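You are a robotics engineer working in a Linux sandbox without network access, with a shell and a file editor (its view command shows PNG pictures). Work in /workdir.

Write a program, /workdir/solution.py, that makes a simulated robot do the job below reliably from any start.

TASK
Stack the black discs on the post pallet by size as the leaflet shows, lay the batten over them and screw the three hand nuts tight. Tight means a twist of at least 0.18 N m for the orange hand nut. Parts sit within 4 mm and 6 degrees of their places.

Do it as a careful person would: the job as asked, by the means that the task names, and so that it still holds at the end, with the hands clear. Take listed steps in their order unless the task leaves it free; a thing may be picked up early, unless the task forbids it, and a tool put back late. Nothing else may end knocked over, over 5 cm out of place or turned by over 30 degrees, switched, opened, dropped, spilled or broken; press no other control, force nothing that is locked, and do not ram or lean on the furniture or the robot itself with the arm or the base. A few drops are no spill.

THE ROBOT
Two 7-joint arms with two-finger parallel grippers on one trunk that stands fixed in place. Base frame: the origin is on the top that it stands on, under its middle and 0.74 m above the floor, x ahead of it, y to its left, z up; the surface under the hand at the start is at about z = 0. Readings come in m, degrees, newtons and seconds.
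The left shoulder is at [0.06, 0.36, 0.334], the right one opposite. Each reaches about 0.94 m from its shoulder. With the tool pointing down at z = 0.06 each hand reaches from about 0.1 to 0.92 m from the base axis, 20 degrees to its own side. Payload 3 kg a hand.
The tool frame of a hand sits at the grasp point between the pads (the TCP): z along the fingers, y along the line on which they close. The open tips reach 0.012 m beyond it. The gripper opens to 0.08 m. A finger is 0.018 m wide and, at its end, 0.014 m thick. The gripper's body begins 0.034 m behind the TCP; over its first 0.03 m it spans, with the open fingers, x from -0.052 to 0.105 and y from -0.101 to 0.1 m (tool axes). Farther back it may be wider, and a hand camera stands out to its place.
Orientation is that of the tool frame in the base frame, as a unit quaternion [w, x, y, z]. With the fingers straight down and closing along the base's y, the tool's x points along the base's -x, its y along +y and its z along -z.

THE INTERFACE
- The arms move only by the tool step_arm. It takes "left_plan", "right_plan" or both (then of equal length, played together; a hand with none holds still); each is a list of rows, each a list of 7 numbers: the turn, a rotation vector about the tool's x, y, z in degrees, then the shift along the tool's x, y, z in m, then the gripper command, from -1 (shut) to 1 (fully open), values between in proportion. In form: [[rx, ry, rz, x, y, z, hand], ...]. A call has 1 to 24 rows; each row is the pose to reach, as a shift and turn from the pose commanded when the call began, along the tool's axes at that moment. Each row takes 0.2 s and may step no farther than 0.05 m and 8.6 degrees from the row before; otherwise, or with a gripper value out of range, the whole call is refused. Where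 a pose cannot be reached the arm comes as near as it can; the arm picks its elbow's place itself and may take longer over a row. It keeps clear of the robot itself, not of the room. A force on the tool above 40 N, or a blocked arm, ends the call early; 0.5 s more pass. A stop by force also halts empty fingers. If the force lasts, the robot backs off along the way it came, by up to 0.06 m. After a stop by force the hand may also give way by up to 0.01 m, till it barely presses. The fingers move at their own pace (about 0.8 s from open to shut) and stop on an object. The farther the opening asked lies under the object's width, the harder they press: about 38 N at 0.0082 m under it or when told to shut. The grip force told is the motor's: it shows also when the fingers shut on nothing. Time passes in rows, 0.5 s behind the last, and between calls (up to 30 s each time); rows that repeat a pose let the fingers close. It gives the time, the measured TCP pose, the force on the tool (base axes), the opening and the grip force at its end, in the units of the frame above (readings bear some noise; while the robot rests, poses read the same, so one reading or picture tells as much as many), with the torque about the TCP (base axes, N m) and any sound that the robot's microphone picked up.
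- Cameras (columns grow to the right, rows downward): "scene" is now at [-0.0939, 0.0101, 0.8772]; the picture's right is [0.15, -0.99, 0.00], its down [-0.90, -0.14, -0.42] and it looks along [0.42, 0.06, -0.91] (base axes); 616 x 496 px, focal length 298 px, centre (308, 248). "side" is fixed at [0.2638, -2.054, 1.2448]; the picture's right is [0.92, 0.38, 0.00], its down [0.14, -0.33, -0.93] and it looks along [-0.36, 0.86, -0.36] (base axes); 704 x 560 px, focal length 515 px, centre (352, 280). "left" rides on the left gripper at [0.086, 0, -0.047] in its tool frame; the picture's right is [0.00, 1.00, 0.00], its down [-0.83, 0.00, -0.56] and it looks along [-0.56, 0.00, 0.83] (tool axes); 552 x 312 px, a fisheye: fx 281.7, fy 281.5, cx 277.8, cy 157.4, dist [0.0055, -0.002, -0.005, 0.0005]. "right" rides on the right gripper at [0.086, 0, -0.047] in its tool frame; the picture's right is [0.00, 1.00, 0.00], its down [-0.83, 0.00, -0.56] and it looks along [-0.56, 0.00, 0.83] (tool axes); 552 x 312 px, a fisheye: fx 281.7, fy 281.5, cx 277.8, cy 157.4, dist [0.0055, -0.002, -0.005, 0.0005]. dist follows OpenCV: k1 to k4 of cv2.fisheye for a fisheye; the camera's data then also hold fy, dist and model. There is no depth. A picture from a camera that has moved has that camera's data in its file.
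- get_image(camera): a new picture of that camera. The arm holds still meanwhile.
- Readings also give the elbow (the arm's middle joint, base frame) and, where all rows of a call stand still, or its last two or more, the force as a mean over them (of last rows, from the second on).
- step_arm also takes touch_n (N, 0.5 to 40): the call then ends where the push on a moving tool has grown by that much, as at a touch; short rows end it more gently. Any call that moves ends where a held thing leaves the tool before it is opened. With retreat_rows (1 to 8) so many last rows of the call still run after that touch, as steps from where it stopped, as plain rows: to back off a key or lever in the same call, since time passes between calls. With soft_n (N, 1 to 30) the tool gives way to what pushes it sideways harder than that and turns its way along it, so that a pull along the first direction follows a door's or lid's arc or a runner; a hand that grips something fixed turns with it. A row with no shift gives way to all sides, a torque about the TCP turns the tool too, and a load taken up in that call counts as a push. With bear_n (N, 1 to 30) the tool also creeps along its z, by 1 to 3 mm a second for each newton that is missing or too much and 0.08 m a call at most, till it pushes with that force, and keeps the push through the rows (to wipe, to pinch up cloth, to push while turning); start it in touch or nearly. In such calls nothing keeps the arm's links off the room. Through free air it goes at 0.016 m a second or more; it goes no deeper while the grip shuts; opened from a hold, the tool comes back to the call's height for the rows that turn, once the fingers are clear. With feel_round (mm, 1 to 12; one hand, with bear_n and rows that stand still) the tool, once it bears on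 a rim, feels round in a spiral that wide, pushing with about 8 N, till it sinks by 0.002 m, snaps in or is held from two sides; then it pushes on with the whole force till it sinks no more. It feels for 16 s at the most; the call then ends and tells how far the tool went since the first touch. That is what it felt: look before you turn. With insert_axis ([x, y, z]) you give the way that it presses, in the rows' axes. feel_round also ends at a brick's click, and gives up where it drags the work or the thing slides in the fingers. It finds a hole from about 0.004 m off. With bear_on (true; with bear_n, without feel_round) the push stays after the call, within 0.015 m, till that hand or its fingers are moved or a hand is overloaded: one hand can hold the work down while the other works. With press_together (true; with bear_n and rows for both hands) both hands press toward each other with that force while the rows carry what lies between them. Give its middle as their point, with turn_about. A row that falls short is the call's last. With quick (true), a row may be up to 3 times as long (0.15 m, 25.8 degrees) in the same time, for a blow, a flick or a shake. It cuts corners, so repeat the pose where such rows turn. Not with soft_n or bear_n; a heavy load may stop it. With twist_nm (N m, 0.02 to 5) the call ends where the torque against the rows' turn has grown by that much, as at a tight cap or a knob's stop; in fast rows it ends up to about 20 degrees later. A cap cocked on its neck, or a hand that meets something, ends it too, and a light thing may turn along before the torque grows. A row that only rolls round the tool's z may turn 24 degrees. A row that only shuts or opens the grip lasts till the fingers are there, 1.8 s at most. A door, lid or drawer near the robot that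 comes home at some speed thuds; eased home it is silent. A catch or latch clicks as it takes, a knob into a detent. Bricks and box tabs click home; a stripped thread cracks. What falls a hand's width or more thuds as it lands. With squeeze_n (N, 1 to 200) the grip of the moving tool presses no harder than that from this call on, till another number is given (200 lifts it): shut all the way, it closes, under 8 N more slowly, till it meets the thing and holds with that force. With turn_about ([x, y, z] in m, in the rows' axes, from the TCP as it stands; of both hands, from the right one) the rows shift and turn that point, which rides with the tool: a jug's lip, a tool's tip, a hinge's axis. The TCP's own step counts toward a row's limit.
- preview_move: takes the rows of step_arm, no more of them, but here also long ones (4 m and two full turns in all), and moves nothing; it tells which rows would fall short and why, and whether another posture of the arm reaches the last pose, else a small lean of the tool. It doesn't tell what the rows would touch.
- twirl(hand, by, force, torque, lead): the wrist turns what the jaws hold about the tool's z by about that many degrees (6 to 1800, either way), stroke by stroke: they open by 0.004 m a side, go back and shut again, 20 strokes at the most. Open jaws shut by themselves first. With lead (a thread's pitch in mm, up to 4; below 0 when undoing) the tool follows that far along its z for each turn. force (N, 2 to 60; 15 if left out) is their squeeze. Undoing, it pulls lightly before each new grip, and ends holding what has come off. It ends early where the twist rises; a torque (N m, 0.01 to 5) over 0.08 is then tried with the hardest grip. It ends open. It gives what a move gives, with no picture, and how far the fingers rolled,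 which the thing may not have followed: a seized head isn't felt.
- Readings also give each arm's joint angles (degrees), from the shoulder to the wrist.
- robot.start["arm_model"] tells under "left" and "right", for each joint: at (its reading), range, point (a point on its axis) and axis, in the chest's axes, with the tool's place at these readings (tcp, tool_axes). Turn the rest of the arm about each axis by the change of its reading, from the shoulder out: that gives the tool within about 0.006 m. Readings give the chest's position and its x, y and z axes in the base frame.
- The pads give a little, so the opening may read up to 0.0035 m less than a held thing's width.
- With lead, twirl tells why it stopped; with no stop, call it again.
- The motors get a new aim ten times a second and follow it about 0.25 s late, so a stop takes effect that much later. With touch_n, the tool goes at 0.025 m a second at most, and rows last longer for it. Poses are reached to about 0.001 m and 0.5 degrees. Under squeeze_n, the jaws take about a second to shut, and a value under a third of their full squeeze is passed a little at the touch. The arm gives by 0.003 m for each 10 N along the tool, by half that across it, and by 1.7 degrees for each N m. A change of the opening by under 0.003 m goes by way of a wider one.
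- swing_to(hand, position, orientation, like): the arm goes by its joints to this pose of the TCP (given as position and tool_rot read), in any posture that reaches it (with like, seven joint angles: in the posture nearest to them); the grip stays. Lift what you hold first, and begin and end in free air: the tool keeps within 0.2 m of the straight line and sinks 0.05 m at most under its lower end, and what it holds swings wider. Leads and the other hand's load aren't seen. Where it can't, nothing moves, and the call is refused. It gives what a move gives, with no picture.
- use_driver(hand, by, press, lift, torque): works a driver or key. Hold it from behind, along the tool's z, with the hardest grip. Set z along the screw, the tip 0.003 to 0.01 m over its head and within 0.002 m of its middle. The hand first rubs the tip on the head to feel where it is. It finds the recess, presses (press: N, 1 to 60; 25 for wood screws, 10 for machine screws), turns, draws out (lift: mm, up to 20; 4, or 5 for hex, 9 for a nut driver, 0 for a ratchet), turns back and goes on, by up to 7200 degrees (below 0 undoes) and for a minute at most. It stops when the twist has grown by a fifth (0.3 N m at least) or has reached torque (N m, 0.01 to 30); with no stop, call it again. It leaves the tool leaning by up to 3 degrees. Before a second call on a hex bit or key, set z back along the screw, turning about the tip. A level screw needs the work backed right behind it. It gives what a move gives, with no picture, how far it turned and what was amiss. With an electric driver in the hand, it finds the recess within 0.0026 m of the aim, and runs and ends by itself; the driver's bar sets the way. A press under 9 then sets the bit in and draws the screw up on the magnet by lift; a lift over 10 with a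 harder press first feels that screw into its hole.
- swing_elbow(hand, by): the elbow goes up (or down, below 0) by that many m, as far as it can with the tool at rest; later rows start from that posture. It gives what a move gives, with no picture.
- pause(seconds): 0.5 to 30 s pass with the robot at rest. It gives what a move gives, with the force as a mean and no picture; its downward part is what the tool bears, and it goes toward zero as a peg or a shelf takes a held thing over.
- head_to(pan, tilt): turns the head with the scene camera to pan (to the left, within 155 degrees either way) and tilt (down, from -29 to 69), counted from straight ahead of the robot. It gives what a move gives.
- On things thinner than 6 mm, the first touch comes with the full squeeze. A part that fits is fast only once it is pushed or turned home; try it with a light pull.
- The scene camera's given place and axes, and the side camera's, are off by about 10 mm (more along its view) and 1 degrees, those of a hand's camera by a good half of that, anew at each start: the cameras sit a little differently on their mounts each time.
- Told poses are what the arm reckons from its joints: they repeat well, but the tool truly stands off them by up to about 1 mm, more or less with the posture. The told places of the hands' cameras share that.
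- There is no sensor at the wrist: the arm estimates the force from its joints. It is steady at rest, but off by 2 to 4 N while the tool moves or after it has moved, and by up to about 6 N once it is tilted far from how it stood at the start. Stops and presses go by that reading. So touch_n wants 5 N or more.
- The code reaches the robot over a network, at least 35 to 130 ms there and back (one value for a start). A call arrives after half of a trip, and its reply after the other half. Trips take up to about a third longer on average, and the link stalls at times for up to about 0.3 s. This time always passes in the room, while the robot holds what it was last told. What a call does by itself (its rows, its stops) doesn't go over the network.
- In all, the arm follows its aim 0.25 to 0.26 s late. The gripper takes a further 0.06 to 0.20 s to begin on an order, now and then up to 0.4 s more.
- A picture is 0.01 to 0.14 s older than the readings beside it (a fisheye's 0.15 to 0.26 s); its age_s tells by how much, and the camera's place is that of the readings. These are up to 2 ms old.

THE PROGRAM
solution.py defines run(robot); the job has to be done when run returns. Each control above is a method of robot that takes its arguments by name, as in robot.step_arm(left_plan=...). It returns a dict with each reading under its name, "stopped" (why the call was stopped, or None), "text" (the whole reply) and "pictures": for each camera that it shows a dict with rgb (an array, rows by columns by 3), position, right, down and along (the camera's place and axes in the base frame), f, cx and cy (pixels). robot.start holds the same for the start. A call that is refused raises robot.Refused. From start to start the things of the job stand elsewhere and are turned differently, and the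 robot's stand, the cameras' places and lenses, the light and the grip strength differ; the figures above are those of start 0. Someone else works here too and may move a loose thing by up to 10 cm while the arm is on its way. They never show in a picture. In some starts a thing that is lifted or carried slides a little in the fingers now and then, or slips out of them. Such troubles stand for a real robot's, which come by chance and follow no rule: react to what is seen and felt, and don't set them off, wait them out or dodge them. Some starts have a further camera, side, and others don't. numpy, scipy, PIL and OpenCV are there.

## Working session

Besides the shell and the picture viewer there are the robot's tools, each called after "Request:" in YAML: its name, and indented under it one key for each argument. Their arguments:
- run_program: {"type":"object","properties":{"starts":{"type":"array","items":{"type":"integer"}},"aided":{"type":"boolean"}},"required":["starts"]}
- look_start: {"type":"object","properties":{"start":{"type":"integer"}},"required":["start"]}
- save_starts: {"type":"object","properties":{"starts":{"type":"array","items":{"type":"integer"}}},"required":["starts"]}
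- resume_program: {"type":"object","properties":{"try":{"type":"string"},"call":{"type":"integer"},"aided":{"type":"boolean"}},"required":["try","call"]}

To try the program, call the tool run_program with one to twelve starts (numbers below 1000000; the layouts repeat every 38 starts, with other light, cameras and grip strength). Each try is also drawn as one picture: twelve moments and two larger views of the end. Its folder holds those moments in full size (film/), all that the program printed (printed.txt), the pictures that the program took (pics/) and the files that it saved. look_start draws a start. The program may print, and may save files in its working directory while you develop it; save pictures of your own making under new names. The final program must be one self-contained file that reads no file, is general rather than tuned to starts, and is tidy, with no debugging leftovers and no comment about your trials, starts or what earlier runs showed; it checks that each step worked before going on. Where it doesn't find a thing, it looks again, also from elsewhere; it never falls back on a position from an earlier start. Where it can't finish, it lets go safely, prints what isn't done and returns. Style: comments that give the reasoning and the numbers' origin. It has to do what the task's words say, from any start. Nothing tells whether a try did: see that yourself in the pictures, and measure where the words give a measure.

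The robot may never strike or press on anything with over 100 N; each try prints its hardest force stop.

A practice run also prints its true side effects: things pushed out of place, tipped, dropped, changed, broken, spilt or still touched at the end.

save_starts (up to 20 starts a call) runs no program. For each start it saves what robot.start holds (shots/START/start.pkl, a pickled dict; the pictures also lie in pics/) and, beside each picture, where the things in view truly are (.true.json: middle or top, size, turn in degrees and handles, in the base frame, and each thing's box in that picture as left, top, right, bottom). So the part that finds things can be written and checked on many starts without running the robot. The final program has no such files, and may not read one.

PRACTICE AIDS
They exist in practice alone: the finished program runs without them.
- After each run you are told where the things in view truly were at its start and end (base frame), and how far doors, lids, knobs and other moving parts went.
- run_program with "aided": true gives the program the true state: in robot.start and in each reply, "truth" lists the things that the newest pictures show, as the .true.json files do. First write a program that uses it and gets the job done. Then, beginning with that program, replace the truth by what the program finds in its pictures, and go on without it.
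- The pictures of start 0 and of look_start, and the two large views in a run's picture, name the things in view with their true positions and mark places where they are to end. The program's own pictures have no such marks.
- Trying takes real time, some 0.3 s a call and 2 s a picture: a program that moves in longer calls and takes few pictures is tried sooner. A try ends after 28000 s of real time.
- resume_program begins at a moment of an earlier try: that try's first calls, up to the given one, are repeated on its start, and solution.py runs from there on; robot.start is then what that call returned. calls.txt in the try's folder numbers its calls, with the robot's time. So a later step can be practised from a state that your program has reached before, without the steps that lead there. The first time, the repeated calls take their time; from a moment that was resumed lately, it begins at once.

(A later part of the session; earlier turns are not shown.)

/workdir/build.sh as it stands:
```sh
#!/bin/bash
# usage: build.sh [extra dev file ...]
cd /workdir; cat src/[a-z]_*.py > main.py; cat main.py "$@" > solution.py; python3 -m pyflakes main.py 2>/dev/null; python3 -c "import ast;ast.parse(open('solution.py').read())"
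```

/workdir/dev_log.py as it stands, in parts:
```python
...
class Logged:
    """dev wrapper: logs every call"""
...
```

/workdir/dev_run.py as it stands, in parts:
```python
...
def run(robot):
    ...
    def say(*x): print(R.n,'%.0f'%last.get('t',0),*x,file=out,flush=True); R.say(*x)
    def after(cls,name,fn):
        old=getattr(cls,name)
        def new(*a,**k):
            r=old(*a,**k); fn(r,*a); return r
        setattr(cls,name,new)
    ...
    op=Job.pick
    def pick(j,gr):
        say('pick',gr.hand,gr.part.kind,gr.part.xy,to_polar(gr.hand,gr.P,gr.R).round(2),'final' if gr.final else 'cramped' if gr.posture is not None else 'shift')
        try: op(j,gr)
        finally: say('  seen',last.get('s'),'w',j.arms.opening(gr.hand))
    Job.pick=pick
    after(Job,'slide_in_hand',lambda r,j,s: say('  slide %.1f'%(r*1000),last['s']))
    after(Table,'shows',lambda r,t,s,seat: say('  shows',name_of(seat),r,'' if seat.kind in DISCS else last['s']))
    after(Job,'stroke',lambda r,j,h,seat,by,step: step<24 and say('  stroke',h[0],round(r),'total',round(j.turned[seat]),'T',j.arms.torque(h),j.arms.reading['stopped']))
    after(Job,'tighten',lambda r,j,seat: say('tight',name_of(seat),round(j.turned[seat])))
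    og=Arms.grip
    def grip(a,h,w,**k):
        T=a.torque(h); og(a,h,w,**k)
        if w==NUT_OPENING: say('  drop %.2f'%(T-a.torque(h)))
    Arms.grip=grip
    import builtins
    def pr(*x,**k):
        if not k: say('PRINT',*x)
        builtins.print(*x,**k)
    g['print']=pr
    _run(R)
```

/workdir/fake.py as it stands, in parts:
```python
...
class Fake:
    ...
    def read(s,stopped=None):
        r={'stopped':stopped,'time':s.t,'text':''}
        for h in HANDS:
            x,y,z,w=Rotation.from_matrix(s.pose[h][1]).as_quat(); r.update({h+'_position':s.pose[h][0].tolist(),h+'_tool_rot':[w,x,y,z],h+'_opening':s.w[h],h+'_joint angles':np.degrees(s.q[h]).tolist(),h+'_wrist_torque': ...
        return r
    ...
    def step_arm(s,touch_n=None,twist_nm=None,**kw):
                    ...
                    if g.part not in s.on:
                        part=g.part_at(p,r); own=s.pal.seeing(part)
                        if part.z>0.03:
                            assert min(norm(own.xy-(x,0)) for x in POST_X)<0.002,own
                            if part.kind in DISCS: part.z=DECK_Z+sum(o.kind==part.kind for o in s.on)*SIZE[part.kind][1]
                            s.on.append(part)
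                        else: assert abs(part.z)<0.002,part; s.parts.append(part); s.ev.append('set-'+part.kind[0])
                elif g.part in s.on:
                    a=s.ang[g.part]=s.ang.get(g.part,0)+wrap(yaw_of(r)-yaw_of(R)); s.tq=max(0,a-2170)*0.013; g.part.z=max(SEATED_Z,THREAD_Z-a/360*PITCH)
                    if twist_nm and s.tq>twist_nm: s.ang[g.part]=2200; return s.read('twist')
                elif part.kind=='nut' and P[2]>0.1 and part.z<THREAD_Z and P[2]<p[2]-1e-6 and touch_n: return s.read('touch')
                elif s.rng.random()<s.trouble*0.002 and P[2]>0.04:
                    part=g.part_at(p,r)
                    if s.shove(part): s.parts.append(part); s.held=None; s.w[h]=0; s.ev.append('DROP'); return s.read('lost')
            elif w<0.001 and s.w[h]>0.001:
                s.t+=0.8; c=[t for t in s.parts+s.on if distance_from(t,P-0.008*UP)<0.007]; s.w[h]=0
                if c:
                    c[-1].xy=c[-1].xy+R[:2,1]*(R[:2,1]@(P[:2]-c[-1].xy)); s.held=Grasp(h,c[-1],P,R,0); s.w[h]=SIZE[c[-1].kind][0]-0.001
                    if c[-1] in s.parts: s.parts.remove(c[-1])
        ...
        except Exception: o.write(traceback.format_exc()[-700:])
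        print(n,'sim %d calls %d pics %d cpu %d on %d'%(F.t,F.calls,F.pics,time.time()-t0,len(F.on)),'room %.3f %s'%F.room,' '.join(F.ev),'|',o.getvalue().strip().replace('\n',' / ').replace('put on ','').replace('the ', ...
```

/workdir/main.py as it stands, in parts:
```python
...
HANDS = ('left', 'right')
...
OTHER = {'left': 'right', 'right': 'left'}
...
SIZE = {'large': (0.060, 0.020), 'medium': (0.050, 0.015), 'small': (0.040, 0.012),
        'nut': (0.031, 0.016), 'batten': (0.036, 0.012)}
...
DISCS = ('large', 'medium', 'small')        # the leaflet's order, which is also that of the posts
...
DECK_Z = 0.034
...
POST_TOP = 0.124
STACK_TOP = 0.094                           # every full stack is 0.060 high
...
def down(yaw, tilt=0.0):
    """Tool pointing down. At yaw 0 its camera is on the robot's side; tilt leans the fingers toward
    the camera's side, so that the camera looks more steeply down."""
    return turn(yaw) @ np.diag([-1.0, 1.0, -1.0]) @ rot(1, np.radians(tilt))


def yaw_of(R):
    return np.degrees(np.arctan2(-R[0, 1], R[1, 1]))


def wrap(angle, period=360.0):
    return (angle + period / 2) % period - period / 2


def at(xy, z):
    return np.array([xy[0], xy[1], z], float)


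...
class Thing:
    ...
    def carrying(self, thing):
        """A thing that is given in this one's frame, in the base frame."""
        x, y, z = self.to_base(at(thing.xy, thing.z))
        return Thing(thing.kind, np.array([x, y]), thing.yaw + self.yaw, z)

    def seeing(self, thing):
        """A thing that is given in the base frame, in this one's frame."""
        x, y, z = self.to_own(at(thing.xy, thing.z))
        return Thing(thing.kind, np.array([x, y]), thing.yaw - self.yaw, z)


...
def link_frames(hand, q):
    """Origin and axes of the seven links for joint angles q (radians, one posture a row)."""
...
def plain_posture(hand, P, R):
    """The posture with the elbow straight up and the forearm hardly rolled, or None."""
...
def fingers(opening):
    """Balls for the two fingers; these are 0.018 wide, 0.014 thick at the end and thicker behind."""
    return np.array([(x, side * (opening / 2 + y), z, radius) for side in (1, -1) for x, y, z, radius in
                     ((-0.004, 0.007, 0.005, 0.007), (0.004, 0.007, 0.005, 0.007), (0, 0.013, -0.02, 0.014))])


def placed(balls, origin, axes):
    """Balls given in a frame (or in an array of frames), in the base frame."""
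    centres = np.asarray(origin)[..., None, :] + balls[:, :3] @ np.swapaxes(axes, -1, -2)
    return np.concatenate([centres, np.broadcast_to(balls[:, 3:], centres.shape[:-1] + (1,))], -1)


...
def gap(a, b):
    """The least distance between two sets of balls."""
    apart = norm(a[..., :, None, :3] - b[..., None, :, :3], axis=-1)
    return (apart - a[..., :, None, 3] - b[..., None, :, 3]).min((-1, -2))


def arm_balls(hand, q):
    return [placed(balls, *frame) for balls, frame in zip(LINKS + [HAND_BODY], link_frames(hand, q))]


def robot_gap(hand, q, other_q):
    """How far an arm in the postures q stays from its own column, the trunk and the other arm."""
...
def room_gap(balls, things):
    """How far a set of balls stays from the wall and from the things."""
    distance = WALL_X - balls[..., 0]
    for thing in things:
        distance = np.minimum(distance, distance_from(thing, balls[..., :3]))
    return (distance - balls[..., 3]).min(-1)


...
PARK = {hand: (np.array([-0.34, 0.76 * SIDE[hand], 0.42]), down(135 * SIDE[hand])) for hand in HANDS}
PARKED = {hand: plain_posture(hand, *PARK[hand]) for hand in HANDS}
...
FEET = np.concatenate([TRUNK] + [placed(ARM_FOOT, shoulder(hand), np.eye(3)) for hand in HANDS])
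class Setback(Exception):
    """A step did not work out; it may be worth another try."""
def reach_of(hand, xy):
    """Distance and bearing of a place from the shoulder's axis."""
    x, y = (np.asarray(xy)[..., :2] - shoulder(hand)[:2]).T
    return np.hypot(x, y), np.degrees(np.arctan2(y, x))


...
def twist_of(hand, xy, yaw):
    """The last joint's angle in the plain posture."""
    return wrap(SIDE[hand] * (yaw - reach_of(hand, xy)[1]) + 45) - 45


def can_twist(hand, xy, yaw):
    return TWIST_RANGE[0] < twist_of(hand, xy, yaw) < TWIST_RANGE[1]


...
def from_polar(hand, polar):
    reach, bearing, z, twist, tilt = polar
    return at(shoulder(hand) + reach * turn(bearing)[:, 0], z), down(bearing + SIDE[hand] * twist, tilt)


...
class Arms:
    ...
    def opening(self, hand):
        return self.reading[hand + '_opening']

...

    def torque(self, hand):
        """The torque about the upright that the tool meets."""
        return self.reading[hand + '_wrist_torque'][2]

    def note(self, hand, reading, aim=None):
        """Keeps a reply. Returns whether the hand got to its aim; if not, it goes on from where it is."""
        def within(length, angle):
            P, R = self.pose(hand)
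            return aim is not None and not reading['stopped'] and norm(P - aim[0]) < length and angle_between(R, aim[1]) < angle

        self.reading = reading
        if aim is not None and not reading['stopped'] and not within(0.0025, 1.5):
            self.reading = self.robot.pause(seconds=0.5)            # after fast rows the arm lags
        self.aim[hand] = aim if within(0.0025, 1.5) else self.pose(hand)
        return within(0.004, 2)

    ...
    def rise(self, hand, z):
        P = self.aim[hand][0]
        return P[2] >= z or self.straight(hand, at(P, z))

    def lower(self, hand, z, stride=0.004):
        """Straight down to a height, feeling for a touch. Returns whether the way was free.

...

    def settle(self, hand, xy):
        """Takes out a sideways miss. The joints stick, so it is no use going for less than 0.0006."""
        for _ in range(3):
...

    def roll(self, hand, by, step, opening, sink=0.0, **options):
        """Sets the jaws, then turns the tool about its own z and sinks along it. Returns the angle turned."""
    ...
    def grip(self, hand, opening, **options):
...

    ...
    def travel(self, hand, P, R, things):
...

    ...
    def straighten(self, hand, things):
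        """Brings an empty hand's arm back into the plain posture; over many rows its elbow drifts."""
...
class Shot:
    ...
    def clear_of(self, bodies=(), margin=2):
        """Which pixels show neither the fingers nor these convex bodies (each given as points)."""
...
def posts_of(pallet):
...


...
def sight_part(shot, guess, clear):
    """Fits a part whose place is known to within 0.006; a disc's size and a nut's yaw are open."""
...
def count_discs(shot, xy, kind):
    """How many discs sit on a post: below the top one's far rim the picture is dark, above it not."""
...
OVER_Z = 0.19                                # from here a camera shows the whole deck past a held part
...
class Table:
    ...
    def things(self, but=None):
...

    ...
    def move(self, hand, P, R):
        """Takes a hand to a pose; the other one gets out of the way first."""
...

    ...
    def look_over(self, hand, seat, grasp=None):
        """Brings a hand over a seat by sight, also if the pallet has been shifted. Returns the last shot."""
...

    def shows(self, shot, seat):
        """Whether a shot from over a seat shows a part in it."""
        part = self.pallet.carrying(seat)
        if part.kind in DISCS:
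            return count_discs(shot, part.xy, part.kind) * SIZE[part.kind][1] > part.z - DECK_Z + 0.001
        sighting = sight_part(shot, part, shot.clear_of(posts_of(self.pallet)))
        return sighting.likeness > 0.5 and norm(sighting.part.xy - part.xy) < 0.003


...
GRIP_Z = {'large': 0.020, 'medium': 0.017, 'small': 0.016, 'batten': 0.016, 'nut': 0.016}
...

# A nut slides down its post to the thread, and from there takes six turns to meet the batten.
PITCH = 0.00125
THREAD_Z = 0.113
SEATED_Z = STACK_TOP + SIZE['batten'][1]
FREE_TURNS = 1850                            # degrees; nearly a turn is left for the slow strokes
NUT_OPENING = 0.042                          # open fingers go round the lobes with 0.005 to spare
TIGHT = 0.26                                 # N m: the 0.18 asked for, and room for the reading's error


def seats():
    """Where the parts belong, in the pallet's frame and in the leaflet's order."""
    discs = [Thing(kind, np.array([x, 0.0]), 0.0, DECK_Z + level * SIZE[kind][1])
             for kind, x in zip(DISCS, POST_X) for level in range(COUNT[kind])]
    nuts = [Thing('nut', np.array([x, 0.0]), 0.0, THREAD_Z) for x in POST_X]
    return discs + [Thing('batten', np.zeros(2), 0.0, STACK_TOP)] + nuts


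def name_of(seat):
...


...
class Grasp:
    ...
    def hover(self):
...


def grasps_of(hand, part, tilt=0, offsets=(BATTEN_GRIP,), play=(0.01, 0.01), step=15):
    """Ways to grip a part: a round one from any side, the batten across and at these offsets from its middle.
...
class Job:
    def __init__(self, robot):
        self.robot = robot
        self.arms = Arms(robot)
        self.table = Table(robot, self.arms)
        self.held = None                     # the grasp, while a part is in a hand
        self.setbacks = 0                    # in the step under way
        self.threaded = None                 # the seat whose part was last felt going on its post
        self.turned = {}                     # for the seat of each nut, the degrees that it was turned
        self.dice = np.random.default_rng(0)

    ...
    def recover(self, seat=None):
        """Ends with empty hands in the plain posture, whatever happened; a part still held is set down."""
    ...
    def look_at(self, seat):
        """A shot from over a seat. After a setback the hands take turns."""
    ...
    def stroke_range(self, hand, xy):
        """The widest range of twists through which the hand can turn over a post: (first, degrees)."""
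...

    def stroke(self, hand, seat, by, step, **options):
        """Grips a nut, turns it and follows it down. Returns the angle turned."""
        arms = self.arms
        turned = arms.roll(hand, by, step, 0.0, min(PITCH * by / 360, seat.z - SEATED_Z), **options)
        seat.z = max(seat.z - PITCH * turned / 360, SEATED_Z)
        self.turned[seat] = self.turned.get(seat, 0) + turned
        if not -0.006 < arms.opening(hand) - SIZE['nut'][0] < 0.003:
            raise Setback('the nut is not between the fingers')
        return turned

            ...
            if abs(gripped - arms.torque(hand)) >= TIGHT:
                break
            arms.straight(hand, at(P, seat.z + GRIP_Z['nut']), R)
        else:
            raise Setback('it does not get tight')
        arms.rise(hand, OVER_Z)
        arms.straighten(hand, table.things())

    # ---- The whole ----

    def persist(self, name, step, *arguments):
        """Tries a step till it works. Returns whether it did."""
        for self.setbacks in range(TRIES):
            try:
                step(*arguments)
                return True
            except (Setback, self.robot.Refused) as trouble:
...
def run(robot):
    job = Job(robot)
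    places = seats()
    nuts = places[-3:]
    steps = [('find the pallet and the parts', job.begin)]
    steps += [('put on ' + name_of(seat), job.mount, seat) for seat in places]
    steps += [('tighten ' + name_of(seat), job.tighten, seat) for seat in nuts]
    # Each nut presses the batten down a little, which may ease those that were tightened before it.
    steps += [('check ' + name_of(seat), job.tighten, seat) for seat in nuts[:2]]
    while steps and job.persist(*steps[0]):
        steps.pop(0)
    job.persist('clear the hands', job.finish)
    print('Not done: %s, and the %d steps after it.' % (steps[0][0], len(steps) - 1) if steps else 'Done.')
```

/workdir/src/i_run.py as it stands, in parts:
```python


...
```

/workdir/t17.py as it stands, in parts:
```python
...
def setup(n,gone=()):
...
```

```bash
cd /workdir && python3 - <<'E'
import re
p='src/h_job.py'; s=open(p).read()
a=s.index('    def stroke(self, hand, seat, by'); b=s.index('    # ---- The whole ----')
s=s[:a]+'''    def screw(self, hand, seat, *phases):
        """Goes down to a nut and turns it stroke by stroke. Each phase is (degrees, degrees a row, squeeze)."""
        arms, table = self.arms, self.table
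        xy = table.pallet.carrying(seat).xy
        first, span = self.stroke_range(hand, xy)
        P, R = from_polar(hand, (*reach_of(hand, xy), seat.z + GRIP_Z['nut'], first, 0))
        arms.jaws[hand] = NUT_OPENING
        table.move(hand, at(P, POST_TOP + 0.026), R)
        arms.settle(hand, xy)
        if not arms.lower(hand, P[2]):
            raise Setback('the fingers met something on their way down')
        wound = 0
        for degrees, step, squeeze in phases:
            while degrees > 0:
                if wound:
                    arms.roll(hand, -wound, 24, NUT_OPENING)
                # After whole sixths of a turn the pads meet the lobes as before, and do not twist the nut.
                wound = min(degrees, min(span, 20 * step) // 60 * 60)
                sink = min(PITCH * wound / 360, seat.z - SEATED_Z)
                turned = arms.roll(hand, wound, step, 0.0, sink, squeeze_n=squeeze)
                seat.z -= sink * turned / wound
                degrees -= wound
                if turned < wound - 15:
                    raise Setback('the hand was stopped while turning')
                if not -0.006 < arms.opening(hand) - SIZE['nut'][0] < 0.003:
                    raise Setback('the nut is not between the fingers')
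        arms.grip(hand, NUT_OPENING)
        arms.rise(hand, OVER_Z)
        arms.straighten(hand, table.things())

    def run_down(self, seat):
        """Spins a nut down its thread and turns it on to the batten."""
        if self.setbacks:
            self.recover()
        free = round((seat.z - SEATED_Z) / PITCH * 6 - 1) * 60
        self.screw(self.look_at(seat)[0], seat, (free, *SPINNING), (120, *TIGHTENING))

    def nut_yaw(self, shot, seat):
        """How a nut that is down on the batten is turned against the pallet; good to a degree."""
        sighting = self.table.sight_seat(shot, seat)
        if sighting is None:
            raise Setback('it does not show down on the batten')
        return self.table.pallet.seeing(sighting.part).yaw

    def tighten(self, seat):
        """Turns a nut on till it stands still and the pads slip round it."""
        if self.setbacks:
            self.recover()
        hand, shot = self.look_at(seat)
        if self.setbacks > 1:                # it may be further up than was counted
            self.screw(hand, seat, (480, *SPINNING))
            shot = self.table.look_over(hand, seat)
        yaw = self.nut_yaw(shot, seat)
        for _ in range(6):
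            # The lobes repeat every 60 degrees, so a nut that follows this stroke shows turned by 30.
            self.screw(hand, seat, (90, *TIGHTENING))
            before, yaw = yaw, self.nut_yaw(self.table.look_over(hand, seat), seat)
            if abs(wrap(yaw - before, 60)) < 8:
                return
        raise Setback('it does not get tight')

'''+s[b:]
a=s.index('# A nut slides down its post'); b=s.index('def seats')
s=s[:a]+'''# A nut slides down its post to the thread, and from there takes six turns to meet the batten.
PITCH = 0.00125
SEATED_Z = STACK_TOP + SIZE['batten'][1]
THREAD_Z = SEATED_Z + 6 * PITCH
NUT_OPENING = 0.042                          # open fingers go round the lobes with 0.005 to spare
# The wrist's torque reading wanders by as much as the 0.18 N m asked for, so the pads serve as a
# clutch: they slip round the lobes at 0.013 N m for each newton of squeeze.
SPINNING = (24, 15)                          # degrees a row and newtons; too light to drag the pallet round
TIGHTENING = (6, 30)                         # gives about 0.39 N m


'''+s[b:]
s=s.replace("        self.turned = {}                     # for the seat of each nut, the degrees that it was turned\n","")
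open(p,'w').write(s)
p='src/g_table.py'; s=open(p).read()
a=s.index('    def shows(self')
s=s[:a]+'''    def sight_seat(self, shot, seat):
        """The sighting of the batten or a nut in its seat, or None. One that sits 0.004 higher shows 0.003 off."""
        part = self.pallet.carrying(seat)
        sighting = sight_part(shot, part, shot.clear_of(posts_of(self.pallet)))
        return sighting if sighting.likeness > 0.5 and norm(sighting.part.xy - part.xy) < 0.003 else None

    def shows(self, shot, seat):
        """Whether a shot from over a seat shows a part in it."""
        if seat.kind not in DISCS:
            return self.sight_seat(shot, seat) is not None
        return count_discs(shot, self.pallet.carrying(seat).xy, seat.kind) * SIZE[seat.kind][1] > seat.z - DECK_Z + 0.001
'''
open(p,'w').write(s)
p='src/i_run.py'; s=open(p).read()
a=s.index("    steps += [('tighten '"); b=s.index('    while steps')
s=s[:a]+'''    # All nuts are down before any is checked: each one presses the batten, which may ease the others.
    steps += [('screw down ' + name_of(seat), job.run_down, seat) for seat in nuts]
    steps += [('tighten ' + name_of(seat), job.tighten, seat) for seat in nuts]
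'''+s[b:]
open(p,'w').write(s)
p='src/c_motion.py'; s=open(p).read()
a=s.index("    def torque(self"); b=s.index('    def note(')
s=s[:a]+s[b:]
open(p,'w').write(s)
p='dev_run.py'; s=open(p).read()
a=s.index("    after(Job,'stroke'"); b=s.index('    import builtins')
s=s[:a]+'''    after(Job,'nut_yaw',lambda r,j,sh,seat: say('  nut',name_of(seat)[15:],'yaw %.1f'%(r%60),last['s'],'z %.4f'%seat.z))
'''+s[b:]
s=s.replace("'w',j.arms.opening(gr.hand))","'w',j.arms.opening(gr.hand),'F',j.arms.reading[gr.hand+'_grip_force'])")
open(p,'w').write(s)
p='fake.py'; s=open(p).read()
a=s.index("                    a=s.ang[g.part]"); b=s.index("                elif part.kind=='nut' and P[2]>0.1")
s=s[:a]+'''                    a0=s.ang.get(g.part,0); a=s.ang[g.part]=min(2200,a0+wrap(yaw_of(r)-yaw_of(R))); g.part.z=max(SEATED_Z,THREAD_Z-a/360*PITCH); g.part.yaw-=a-a0
'''+s[b:]
s=s.replace("len(F.on)),'room","len(F.on)),np.round(list(F.ang.values())),'room")
open(p,'w').write(s)
E
./build.sh; grep -n "import" main.py | head; (python3 fake.py 0 0 21 5 & python3 fake.py 0 0 12 1; wait)
```

```text
6:from dataclasses import dataclass, replace
8:import cv2
9:import numpy as np
10:from numpy.linalg import norm
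11:from scipy.optimize import least_squares
12:from scipy.spatial.transform import Rotation
21 sim 931 calls 432 pics 77 cpu 25 on 16 [2200 2200 2200] room 0.006 tips row t=481[0.308 0.187 0.018] swing set-l swing set-l swing set-b swing set-n swing | Done.
5 sim 960 calls 443 pics 77 cpu 15 on 16 [2200 2200 2200] room 0.013 links row t=346[ 0.456 -0.022  0.105] swing set-l swing set-m swing set-s swing set-n swing | Done.
12 sim 1361 calls 633 pics 84 cpu 46 on 16 [2200 2200 2200] room 0.006 robot row t=932[0.091 0.035 0.06 ] swing set-l swing set-l swing set-m swing set-m swing set-m swing set-s swing set-b swing set-n swing set-n swing set-n swing set-n swing | Done.
1 sim 940 calls 434 pics 76 cpu 16 on 16 [2200 2200 2200] room 0.013 links row t=333[ 0.364 -0.002  0.105] swing set-m swing set-b set-b swing | Done.
```

```bash
cd /workdir && cat > t25.py <<'E'
from t17 import *
# which parts have no plain grasp at small tilts, and do big tilts do?
def comps(a,h,q,things,opening):
    tool=link_frames(h,q)[-1]; tips=placed(fingers(opening),*tool); links=np.concatenate(arm_balls(h,q)[2:],-2)
    return np.array([robot_gap(h,q,PARKED[OTHER[h]]),room_gap(links,things),(links[...,2]-links[...,3]).min(-1),room_gap(tips,things)+.005,gap(tips,FEET)+.005]).min(1)
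for n in map(int,sys.argv[1:]):
    F,j,t=setup(n)
    for p in F.parts:
        r=min(reach_of(h,p.xy)[0] for h in HANDS)
        if p.kind=='batten' or (r>0.26 and norm(p.xy)>0.16): continue
        out=[]
        for h in sorted(HANDS,key=lambda h:reach_of(h,p.xy)[0]):
          for tilt in (0,30,40,45,50,55):
            best=None
            for g in grasps_of(h,p,tilt,step=10):
                if not can_twist(h,g.P,yaw_of(g.R)): continue
                q=[plain_posture(h,*x) for x in [(g.P,g.R),g.hover()]]
                if any(x is None for x in q): continue
                c=comps(j.arms,h,np.array(q),[x for x in [F.pal,F.leaf]],g.opening)
                m=min(c[0]-0.03,c[1],c[2]+0.005,c[3],c[4])
                if best is None or m>best[0]: best=(m,c,twist_of(h,g.P,yaw_of(g.R)))
            if best and best[0]>0.007: out.append('%s%d:%.0f'%(h[0],tilt,best[0]*1000))
        if not any(o[1:].startswith(('0:','30:')) for o in out): print(n,p.kind,p.xy,'%.3f'%r,' '.join(out),flush=True)
E
(python3 t25.py $(seq 0 18) > /tmp/a.txt & python3 t25.py $(seq 19 37) > /tmp/b.txt; wait); cat /tmp/a.txt /tmp/b.txt
```

```text
0 large [0.196 0.409] 0.145 l45:18 l50:14 l55:9 r45:13 r50:13
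1 nut [ 0.086 -0.186] 0.175 r40:17 r45:16 r50:10
2 nut [0.196 0.305] 0.147 l40:11 l45:16 l50:10 r40:15 r45:16 r50:10
9 large [0.185 0.373] 0.125 l55:9 r55:7
9 medium [ 0.117 -0.232] 0.140 r45:15 r50:11
10 medium [ 0.188 -0.457] 0.160 r40:22 r45:17 r50:11
10 nut [ 0.139 -0.022] 0.347 r45:10 r50:10 l40:7 l45:13 l50:10
10 nut [ 0.16  -0.256] 0.144 r45:16 r50:10 l40:14 l45:15 l50:11
10 large [0.13  0.053] 0.315 l40:9 l45:14 l50:14 l55:9 r40:10 r45:14 r50:14 r55:9
11 large [0.106 0.212] 0.155 l40:20 l45:20 l50:14 l55:9
12 nut [0.127 0.463] 0.123 
12 nut [0.07  0.059] 0.301 
14 large [0.204 0.388] 0.147 l40:10 l45:20 l50:14 l55:9 r45:13 r50:15
15 medium [ 0.071 -0.086] 0.274 l50:10
16 large [0.167 0.46 ] 0.146 l40:9 l45:20 l50:14 l55:9
16 nut [0.099 0.211] 0.154 l40:19 l45:16 l50:10
16 nut [ 0.083 -0.005] 0.355 
17 large [0.108 0.498] 0.146 l40:7 l45:19 l50:14 l55:9
18 large [0.18  0.426] 0.137 l45:10 l50:14 l55:9 r50:11
20 large [0.205 0.333] 0.148 l40:12 l45:20 l50:14 l55:9 r40:12 r45:17 r50:14 r55:9
20 medium [0.172 0.421] 0.128 l50:8
21 large [0.178 0.472] 0.163 l40:25 l45:20 l50:14 l55:9
21 nut [ 0.139 -0.014] 0.355 r45:8 r50:10 l40:8 l45:13 l50:10
22 nut [ 0.117 -0.03 ] 0.335 
24 nut [0.191 0.381] 0.132 l50:10
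24 large [0.182 0.492] 0.180 l40:25 l45:20 l50:14 l55:9
24 nut [ 0.145 -0.029] 0.342 r40:10 r45:16 r50:10 l40:14 l45:16 l50:10
25 nut [0.213 0.388] 0.156 l40:21 l45:16 l50:10 r40:17 r45:15 r50:10
25 nut [0.126 0.054] 0.313 l45:10 l50:10 r45:9 r50:10
26 medium [ 0.175 -0.381] 0.117 
26 nut [0.048 0.095] 0.265 r45:9 r50:10
26 large [0.03  0.202] 0.161 l40:19 l45:13
29 large [0.195 0.448] 0.161 l40:25 l45:20 l50:14 l55:9
29 nut [0.215 0.343] 0.156 l40:21 l45:16 l50:10 r40:16 r45:16 r50:10
30 nut [ 0.15  -0.249] 0.143 r45:16 r50:10 l40:10 l45:15 l50:10
30 nut [0.102 0.235] 0.132 l50:10
31 medium [ 0.105 -0.019] 0.344 
32 medium [ 0.211 -0.36 ] 0.151 r40:14 r45:17 r50:11 l40:11 l45:17 l50:11
32 large [0.1  0.21] 0.155 l40:21 l45:20 l50:14 l55:9
33 medium [ 0.152 -0.268] 0.130 r50:10 l50:10
33 large [0.01  0.186] 0.181 
34 large [0.177 0.483] 0.170 l40:25 l45:20 l50:14 l55:9
36 nut [0.148 0.015] 0.356 l40:11 l45:16 l50:10 r40:15 r45:16 r50:10
36 nut [0.141 0.438] 0.113 
37 nut [0.188 0.43 ] 0.146 l40:9 l45:16 l50:10 r45:7
37 nut [0.128 0.062] 0.305 l40:11 l45:14 l50:10 r40:8 r45:13 r50:10
37 nut [0.14  0.006] 0.363 l45:11 l50:10 r45:11 r50:10
```

```bash
cd /workdir
cat > dev_prev.py <<'E'

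def run(robot):
    R=Logged(robot); j=Job(R); a=j.arms; out=open('out.txt','w')
    for h in HANDS: a.rise(h,0.42)
    a.travel('right',*PARK['right'],[])
    def prev(tag,h,poses):
        P0,R0=a.aim[h]
        rows=[[*Rotation.from_matrix(R0.T@Rr).as_rotvec(degrees=True),*(R0.T@(P-P0)),a.jaws[h]/0.04-1] for P,Rr in poses]
        r=robot.preview_move(**{h+'_plan':np.array(rows).tolist()})
        print('==',tag,{k:v for k,v in r.items() if k not in('text','pictures')},r['text'][:900],file=out,flush=True)
    h='left'; a.jaws[h]=0.06
    a.travel(h,*from_polar(h,(0.36,20,0.36,0,30)),[]); a.straighten(h,[])
    for tilt in (40,45,50,55,60):
        prev('col t%d'%tilt,h,[from_polar(h,(0.30,20,0.15,0,tilt)),from_polar(h,(0.25,20,0.02,0,tilt))]+[from_polar(h,(r,20,0.02,0,tilt)) for r in np.arange(0.17,0.065,-0.005)])
    for b in (-60,70):
        prev('col b%d t50'%b,h,[from_polar(h,(0.33,(b+20)/2,0.3,0,50)),from_polar(h,(0.30,b,0.15,0,50)),from_polar(h,(0.22,b,0.02,0,50))]+[from_polar(h,(r,b,0.02,0,50)) for r in np.arange(0.17,0.07,-0.005)])
    a.travel(h,np.array([0.3,0.03,0.36]),down(0,30),[]); a.straighten(h,[])
    for tilt in (0,30,45,50,55,60):
        prev('pole t%d'%tilt,h,[(np.array([0.28,0,0.15]),down(0,tilt)),(np.array([0.25,0,0.02]),down(0,tilt))]+[(np.array([x,0,0.02]),down(0,tilt)) for x in (np.arange(0.17,0.065,-0.005) if tilt>30 else np.arange(0.22,0.115,-0.005))])
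    a.travel(h,np.array([0.3,0.03,0.36]),down(180,0),[]); a.straighten(h,[])
    for tilt in (0,-15,-25):
        prev('pole rev t%d'%tilt,h,[(np.array([0.28,0,0.15]),down(180,tilt)),(np.array([0.25,0,0.02]),down(180,tilt))]+[(np.array([x,0,0.02]),down(180,tilt)) for x in np.arange(0.17,0.065,-0.005)])
E
./build.sh dev_log.py dev_prev.py
```

```text
(no output)
```

Request:
run_program:
  starts: [16]
  aided: true

```text
start 16: the program ran to its end; ended at 22 s after 24 calls; force stops 0; side effects: none; picture: runs/028_start16/film.png
truly, at the start (base frame, m): post pallet middle [0.396, 0.098, 0.062], turned -91.0 degrees; large black disc middle [0.167, 0.46, 0.01], turned 41.0 degrees; large black disc middle [0.379, -0.14, 0.01], turned 96.0 degrees; large black disc middle [0.493, 0.307, 0.01], turned 93.0 degrees; medium black disc middle [0.294, -0.158, 0.008], turned -1.0 degrees; medium black disc middle [0.299, 0.311, 0.008], turned -73.0 degrees; medium black disc middle [0.517, -0.258, 0.008], turned -171.0 degrees; medium black disc middle [0.292, 0.473, 0.008], turned 85.0 degrees; small black disc middle [0.41, 0.303, 0.006], turned -169.0 degrees; small black disc middle [0.351, -0.255, 0.006], turned 43.0 degrees; small black disc middle [0.46, -0.126, 0.006], turned -92.0 degrees; small black disc middle [0.399, 0.377, 0.006], turned -125.0 degrees; small black disc middle [0.417, -0.357, 0.006], turned 169.0 degrees; clamp batten middle [0.23, 0.115, 0.006], turned -68.0 degrees; leaflet middle [0.635, 0.017, 0.133], turned -89.0 degrees
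truly, at the end (base frame, m): post pallet middle [0.396, 0.098, 0.062], turned -91.0 degrees; large black disc middle [0.167, 0.46, 0.01], turned 41.0 degrees; large black disc middle [0.379, -0.14, 0.01], turned 96.0 degrees; large black disc middle [0.493, 0.307, 0.01], turned 93.0 degrees; medium black disc middle [0.294, -0.158, 0.008], turned -1.0 degrees; medium black disc middle [0.299, 0.311, 0.008], turned -73.0 degrees; medium black disc middle [0.517, -0.258, 0.008], turned -171.0 degrees; medium black disc middle [0.292, 0.473, 0.008], turned 85.0 degrees; small black disc middle [0.41, 0.303, 0.006], turned -169.0 degrees; small black disc middle [0.351, -0.255, 0.006], turned 43.0 degrees; small black disc middle [0.46, -0.126, 0.006], turned -92.0 degrees; small black disc middle [0.399, 0.377, 0.006], turned -125.0 degrees; small black disc middle [0.417, -0.357, 0.006], turned 169.0 degrees; clamp batten middle [0.23, 0.115, 0.006], turned -68.0 degrees; leaflet middle [0.635, 0.017, 0.133], turned -89.0 degrees
```

```bash
cd /workdir && cut -c1-560 runs/028_start16/out.txt; cut -c1-150 runs/028_start16/log.txt | head -30
```

```text
== col t40 {'stopped': None, 'left hand would fall short': "row 10, 11, 12, 13, 14, 15, 16, 17, 18, 19, 20, 21, 22, 23 (row 10: the arm would meet the robot's body; short by 0.006 m and 0.0 degrees; no clear posture reaches the last pose from here)", 'truth': [{'name': 'post pallet', 'centre': [0.396, 0.098, 0.062], 'size': [0.3, 0.14, 0.124], 'yaw': -91.0, 'tilt': 0, 'foot_top_z': [0.0, 0.124]}, {'name': 'large black disc', 'centre': [0.167, 0.46, 0.01], 'size': [0.06, 0.06, 0.02], 'yaw': 41.0, 'tilt': 0, 'foot_top_z': [0.0, 0.02]}, {'name': 'large blac
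== col t45 {'stopped': None, 'left hand would fall short': "row 12, 13, 14, 15, 16, 17, 18, 19, 20, 21, 22, 23 (row 12: the arm would meet the robot's body; short by 0.007 m and 0.0 degrees; no clear posture reaches the last pose from here)", 'truth': [{'name': 'post pallet', 'centre': [0.396, 0.098, 0.062], 'size': [0.3, 0.14, 0.124], 'yaw': -91.0, 'tilt': 0, 'foot_top_z': [0.0, 0.124]}, {'name': 'large black disc', 'centre': [0.167, 0.46, 0.01], 'size': [0.06, 0.06, 0.02], 'yaw': 41.0, 'tilt': 0, 'foot_top_z': [0.0, 0.02]}, {'name': 'large black disc',
== col t50 {'stopped': None, 'left hand would fall short': "row 13, 14, 15, 16, 17, 18, 19, 20, 21, 22, 23 (row 13: the arm would meet the robot's body; short by 0.004 m and 0.0 degrees; no clear posture reaches the last pose from here)", 'truth': [{'name': 'post pallet', 'centre': [0.396, 0.098, 0.062], 'size': [0.3, 0.14, 0.124], 'yaw': -91.0, 'tilt': 0, 'foot_top_z': [0.0, 0.124]}, {'name': 'large black disc', 'centre': [0.167, 0.46, 0.01], 'size': [0.06, 0.06, 0.02], 'yaw': 41.0, 'tilt': 0, 'foot_top_z': [0.0, 0.02]}, {'name': 'large black disc', 'ce
== col t55 {'stopped': None, 'left hand would fall short': "row 15, 16, 17, 18, 19, 20, 21, 22, 23 (row 15: the arm would meet the robot's body; short by 0.004 m and 0.0 degrees; no clear posture reaches the last pose from here; it does with the tool turned by [-10.0, 28.0, 0.0] degrees about the base axes)", 'truth': [{'name': 'post pallet', 'centre': [0.396, 0.098, 0.062], 'size': [0.3, 0.14, 0.124], 'yaw': -91.0, 'tilt': 0, 'foot_top_z': [0.0, 0.124]}, {'name': 'large black disc', 'centre': [0.167, 0.46, 0.01], 'size': [0.06, 0.06, 0.02], 'yaw': 41.0,
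== col t60 {'stopped': None, 'left hand would fall short': "row 17, 18, 19, 20, 21, 22, 23 (row 17: the arm would meet the robot's body; short by 0.005 m and 0.0 degrees; no clear posture reaches the last pose from here; it does with the tool turned by [-10.0, 28.0, 0.0] degrees about the base axes)", 'truth': [{'name': 'post pallet', 'centre': [0.396, 0.098, 0.062], 'size': [0.3, 0.14, 0.124], 'yaw': -91.0, 'tilt': 0, 'foot_top_z': [0.0, 0.124]}, {'name': 'large black disc', 'centre': [0.167, 0.46, 0.01], 'size': [0.06, 0.06, 0.02], 'yaw': 41.0, 'tilt':
== col b-60 t50 {'stopped': None, 'left hand would fall short': "row 13, 14, 15, 16, 17, 18, 19, 20, 21, 22, 23 (row 13: the arm would meet the robot's body; short by 0.004 m and 0.0 degrees; no clear posture reaches the last pose from here)", 'truth': [{'name': 'post pallet', 'centre': [0.396, 0.098, 0.062], 'size': [0.3, 0.14, 0.124], 'yaw': -91.0, 'tilt': 0, 'foot_top_z': [0.0, 0.124]}, {'name': 'large black disc', 'centre': [0.167, 0.46, 0.01], 'size': [0.06, 0.06, 0.02], 'yaw': 41.0, 'tilt': 0, 'foot_top_z': [0.0, 0.02]}, {'name': 'large black disc'
== col b70 t50 {'stopped': None, 'left hand would fall short': "row 16, 17, 18, 19, 20, 21, 22, 23 (row 16: the arm would meet the robot's body; short by 0.006 m and 0.0 degrees; no clear posture reaches the last pose from here; it does with the tool turned by [-28.0, 10.0, 0.0] degrees about the base axes)", 'truth': [{'name': 'post pallet', 'centre': [0.396, 0.098, 0.062], 'size': [0.3, 0.14, 0.124], 'yaw': -91.0, 'tilt': 0, 'foot_top_z': [0.0, 0.124]}, {'name': 'large black disc', 'centre': [0.167, 0.46, 0.01], 'size': [0.06, 0.06, 0.02], 'yaw': 41.0,
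== pole t0 {'stopped': None, 'left hand would fall short': "row 20, 21, 22, 23 (row 20: the arm would meet the robot's body; short by 0.008 m and 0.0 degrees; no clear posture reaches the last pose from here; it does with the tool turned by [-11.0, 11.0, 0.0] degrees about the base axes)", 'truth': [{'name': 'post pallet', 'centre': [0.396, 0.098, 0.062], 'size': [0.3, 0.14, 0.124], 'yaw': -91.0, 'tilt': 0, 'foot_top_z': [0.0, 0.124]}, {'name': 'large black disc', 'centre': [0.167, 0.46, 0.01], 'size': [0.06, 0.06, 0.02], 'yaw': 41.0, 'tilt': 0, 'foot_to
== pole t30 {'stopped': None, 'every row is in reach': '', 'truth': [{'name': 'post pallet', 'centre': [0.396, 0.098, 0.062], 'size': [0.3, 0.14, 0.124], 'yaw': -91.0, 'tilt': 0, 'foot_top_z': [0.0, 0.124]}, {'name': 'large black disc', 'centre': [0.167, 0.46, 0.01], 'size': [0.06, 0.06, 0.02], 'yaw': 41.0, 'tilt': 0, 'foot_top_z': [0.0, 0.02]}, {'name': 'large black disc', 'centre': [0.379, -0.14, 0.01], 'size': [0.06, 0.06, 0.02], 'yaw': 96.0, 'tilt': 0, 'foot_top_z': [0.0, 0.02]}, {'name': 'large black disc', 'centre': [0.493, 0.307, 0.01], 'size': [0
== pole t45 {'stopped': None, 'every row is in reach': '', 'truth': [{'name': 'post pallet', 'centre': [0.396, 0.098, 0.062], 'size': [0.3, 0.14, 0.124], 'yaw': -91.0, 'tilt': 0, 'foot_top_z': [0.0, 0.124]}, {'name': 'large black disc', 'centre': [0.167, 0.46, 0.01], 'size': [0.06, 0.06, 0.02], 'yaw': 41.0, 'tilt': 0, 'foot_top_z': [0.0, 0.02]}, {'name': 'large black disc', 'centre': [0.379, -0.14, 0.01], 'size': [0.06, 0.06, 0.02], 'yaw': 96.0, 'tilt': 0, 'foot_top_z': [0.0, 0.02]}, {'name': 'large black disc', 'centre': [0.493, 0.307, 0.01], 'size': [0
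== pole t50 {'stopped': None, 'every row is in reach': '', 'truth': [{'name': 'post pallet', 'centre': [0.396, 0.098, 0.062], 'size': [0.3, 0.14, 0.124], 'yaw': -91.0, 'tilt': 0, 'foot_top_z': [0.0, 0.124]}, {'name': 'large black disc', 'centre': [0.167, 0.46, 0.01], 'size': [0.06, 0.06, 0.02], 'yaw': 41.0, 'tilt': 0, 'foot_top_z': [0.0, 0.02]}, {'name': 'large black disc', 'centre': [0.379, -0.14, 0.01], 'size': [0.06, 0.06, 0.02], 'yaw': 96.0, 'tilt': 0, 'foot_top_z': [0.0, 0.02]}, {'name': 'large black disc', 'centre': [0.493, 0.307, 0.01], 'size': [0
== pole t55 {'stopped': None, 'every row is in reach': '', 'truth': [{'name': 'post pallet', 'centre': [0.396, 0.098, 0.062], 'size': [0.3, 0.14, 0.124], 'yaw': -91.0, 'tilt': 0, 'foot_top_z': [0.0, 0.124]}, {'name': 'large black disc', 'centre': [0.167, 0.46, 0.01], 'size': [0.06, 0.06, 0.02], 'yaw': 41.0, 'tilt': 0, 'foot_top_z': [0.0, 0.02]}, {'name': 'large black disc', 'centre': [0.379, -0.14, 0.01], 'size': [0.06, 0.06, 0.02], 'yaw': 96.0, 'tilt': 0, 'foot_top_z': [0.0, 0.02]}, {'name': 'large black disc', 'centre': [0.493, 0.307, 0.01], 'size': [0
== pole t60 {'stopped': None, 'every row is in reach': '', 'truth': [{'name': 'post pallet', 'centre': [0.396, 0.098, 0.062], 'size': [0.3, 0.14, 0.124], 'yaw': -91.0, 'tilt': 0, 'foot_top_z': [0.0, 0.124]}, {'name': 'large black disc', 'centre': [0.167, 0.46, 0.01], 'size': [0.06, 0.06, 0.02], 'yaw': 41.0, 'tilt': 0, 'foot_top_z': [0.0, 0.02]}, {'name': 'large black disc', 'centre': [0.379, -0.14, 0.01], 'size': [0.06, 0.06, 0.02], 'yaw': 96.0, 'tilt': 0, 'foot_top_z': [0.0, 0.02]}, {'name': 'large black disc', 'centre': [0.493, 0.307, 0.01], 'size': [0
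== pole rev t0 {'stopped': None, 'left hand would fall short': "row 21, 22, 23 (row 21: the arm would meet the robot's body; short by 0.006 m and 0.0 degrees; no clear posture reaches the last pose from here; it does with the tool turned by [-21.0, 21.0, 0.0] degrees about the base axes)", 'truth': [{'name': 'post pallet', 'centre': [0.396, 0.098, 0.062], 'size': [0.3, 0.14, 0.124], 'yaw': -91.0, 'tilt': 0, 'foot_top_z': [0.0, 0.124]}, {'name': 'large black disc', 'centre': [0.167, 0.46, 0.01], 'size': [0.06, 0.06, 0.02], 'yaw': 41.0, 'tilt': 0, 'foot_to
== pole rev t-15 {'stopped': None, 'every row is in reach': '', 'truth': [{'name': 'post pallet', 'centre': [0.396, 0.098, 0.062], 'size': [0.3, 0.14, 0.124], 'yaw': -91.0, 'tilt': 0, 'foot_top_z': [0.0, 0.124]}, {'name': 'large black disc', 'centre': [0.167, 0.46, 0.01], 'size': [0.06, 0.06, 0.02], 'yaw': 41.0, 'tilt': 0, 'foot_top_z': [0.0, 0.02]}, {'name': 'large black disc', 'centre': [0.379, -0.14, 0.01], 'size': [0.06, 0.06, 0.02], 'yaw': 96.0, 'tilt': 0, 'foot_top_z': [0.0, 0.02]}, {'name': 'large black disc', 'centre': [0.493, 0.307, 0.01], 'size
== pole rev t-25 {'stopped': None, 'every row is in reach': '', 'truth': [{'name': 'post pallet', 'centre': [0.396, 0.098, 0.062], 'size': [0.3, 0.14, 0.124], 'yaw': -91.0, 'tilt': 0, 'foot_top_z': [0.0, 0.124]}, {'name': 'large black disc', 'centre': [0.167, 0.46, 0.01], 'size': [0.06, 0.06, 0.02], 'yaw': 41.0, 'tilt': 0, 'foot_top_z': [0.0, 0.02]}, {'name': 'large black disc', 'centre': [0.379, -0.14, 0.01], 'size': [0.06, 0.06, 0.02], 'yaw': 96.0, 'tilt': 0, 'foot_top_z': [0.0, 0.02]}, {'name': 'large black disc', 'centre': [0.493, 0.307, 0.01], 'size
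[1.3] 1 1.4 step_arm l {'left_plan': 4} [0.6313 0.1119 0.4196] F [0.3, 1.1, -2.1] w 0.08 [19 11  5 91 -1 78 24]  
[1.0] 2 2.7 step_arm r {'right_plan': 3} [ 0.4767 -0.2852  0.4202] F [-1.1, -0.2, 0.8] w 0.08 [  5 -25   4 131   2  74   8]  
[2.3] 3 5.6 swing_to r {} [ 0.2728 -0.8093  0.4195] F [0.0, -0.2, 2.2] w 0.08 [-63 -11  -2 118   0  73   5]  
[3.2] 4 9.1 swing_to r {} [-0.3393 -0.7606  0.4204] F [-0.3, -0.3, 1.1] w 0.08 [-117    1  -18  104    0   75    0]  
[1.1] 5 10.5 swing_to l {} [0.5508 0.3451 0.3899] F [-0.1, 0.8, -0.2] w 0.08 [  6  -3  -6 111   3  86  10]  
[1.2] 6 12.0 swing_to l {} [0.398  0.4837 0.3601] F [-1.0, 1.5, -0.5] w 0.08 [-20 -14   0 128   0  96   0]  
[1.8] 7 15.6 swing_to l {} [0.2994 0.0295 0.3603] F [0.5, -0.1, -0.9] w 0.08 [ 44 -13   0 127  20  88  39]  
[3.0] 8 21.2 swing_to l {} [0.3003 0.0299 0.3597] F [-2.3, 0.1, -2.6] w 0.08 [  55  -26   -1  141    0   65 -126]  
```

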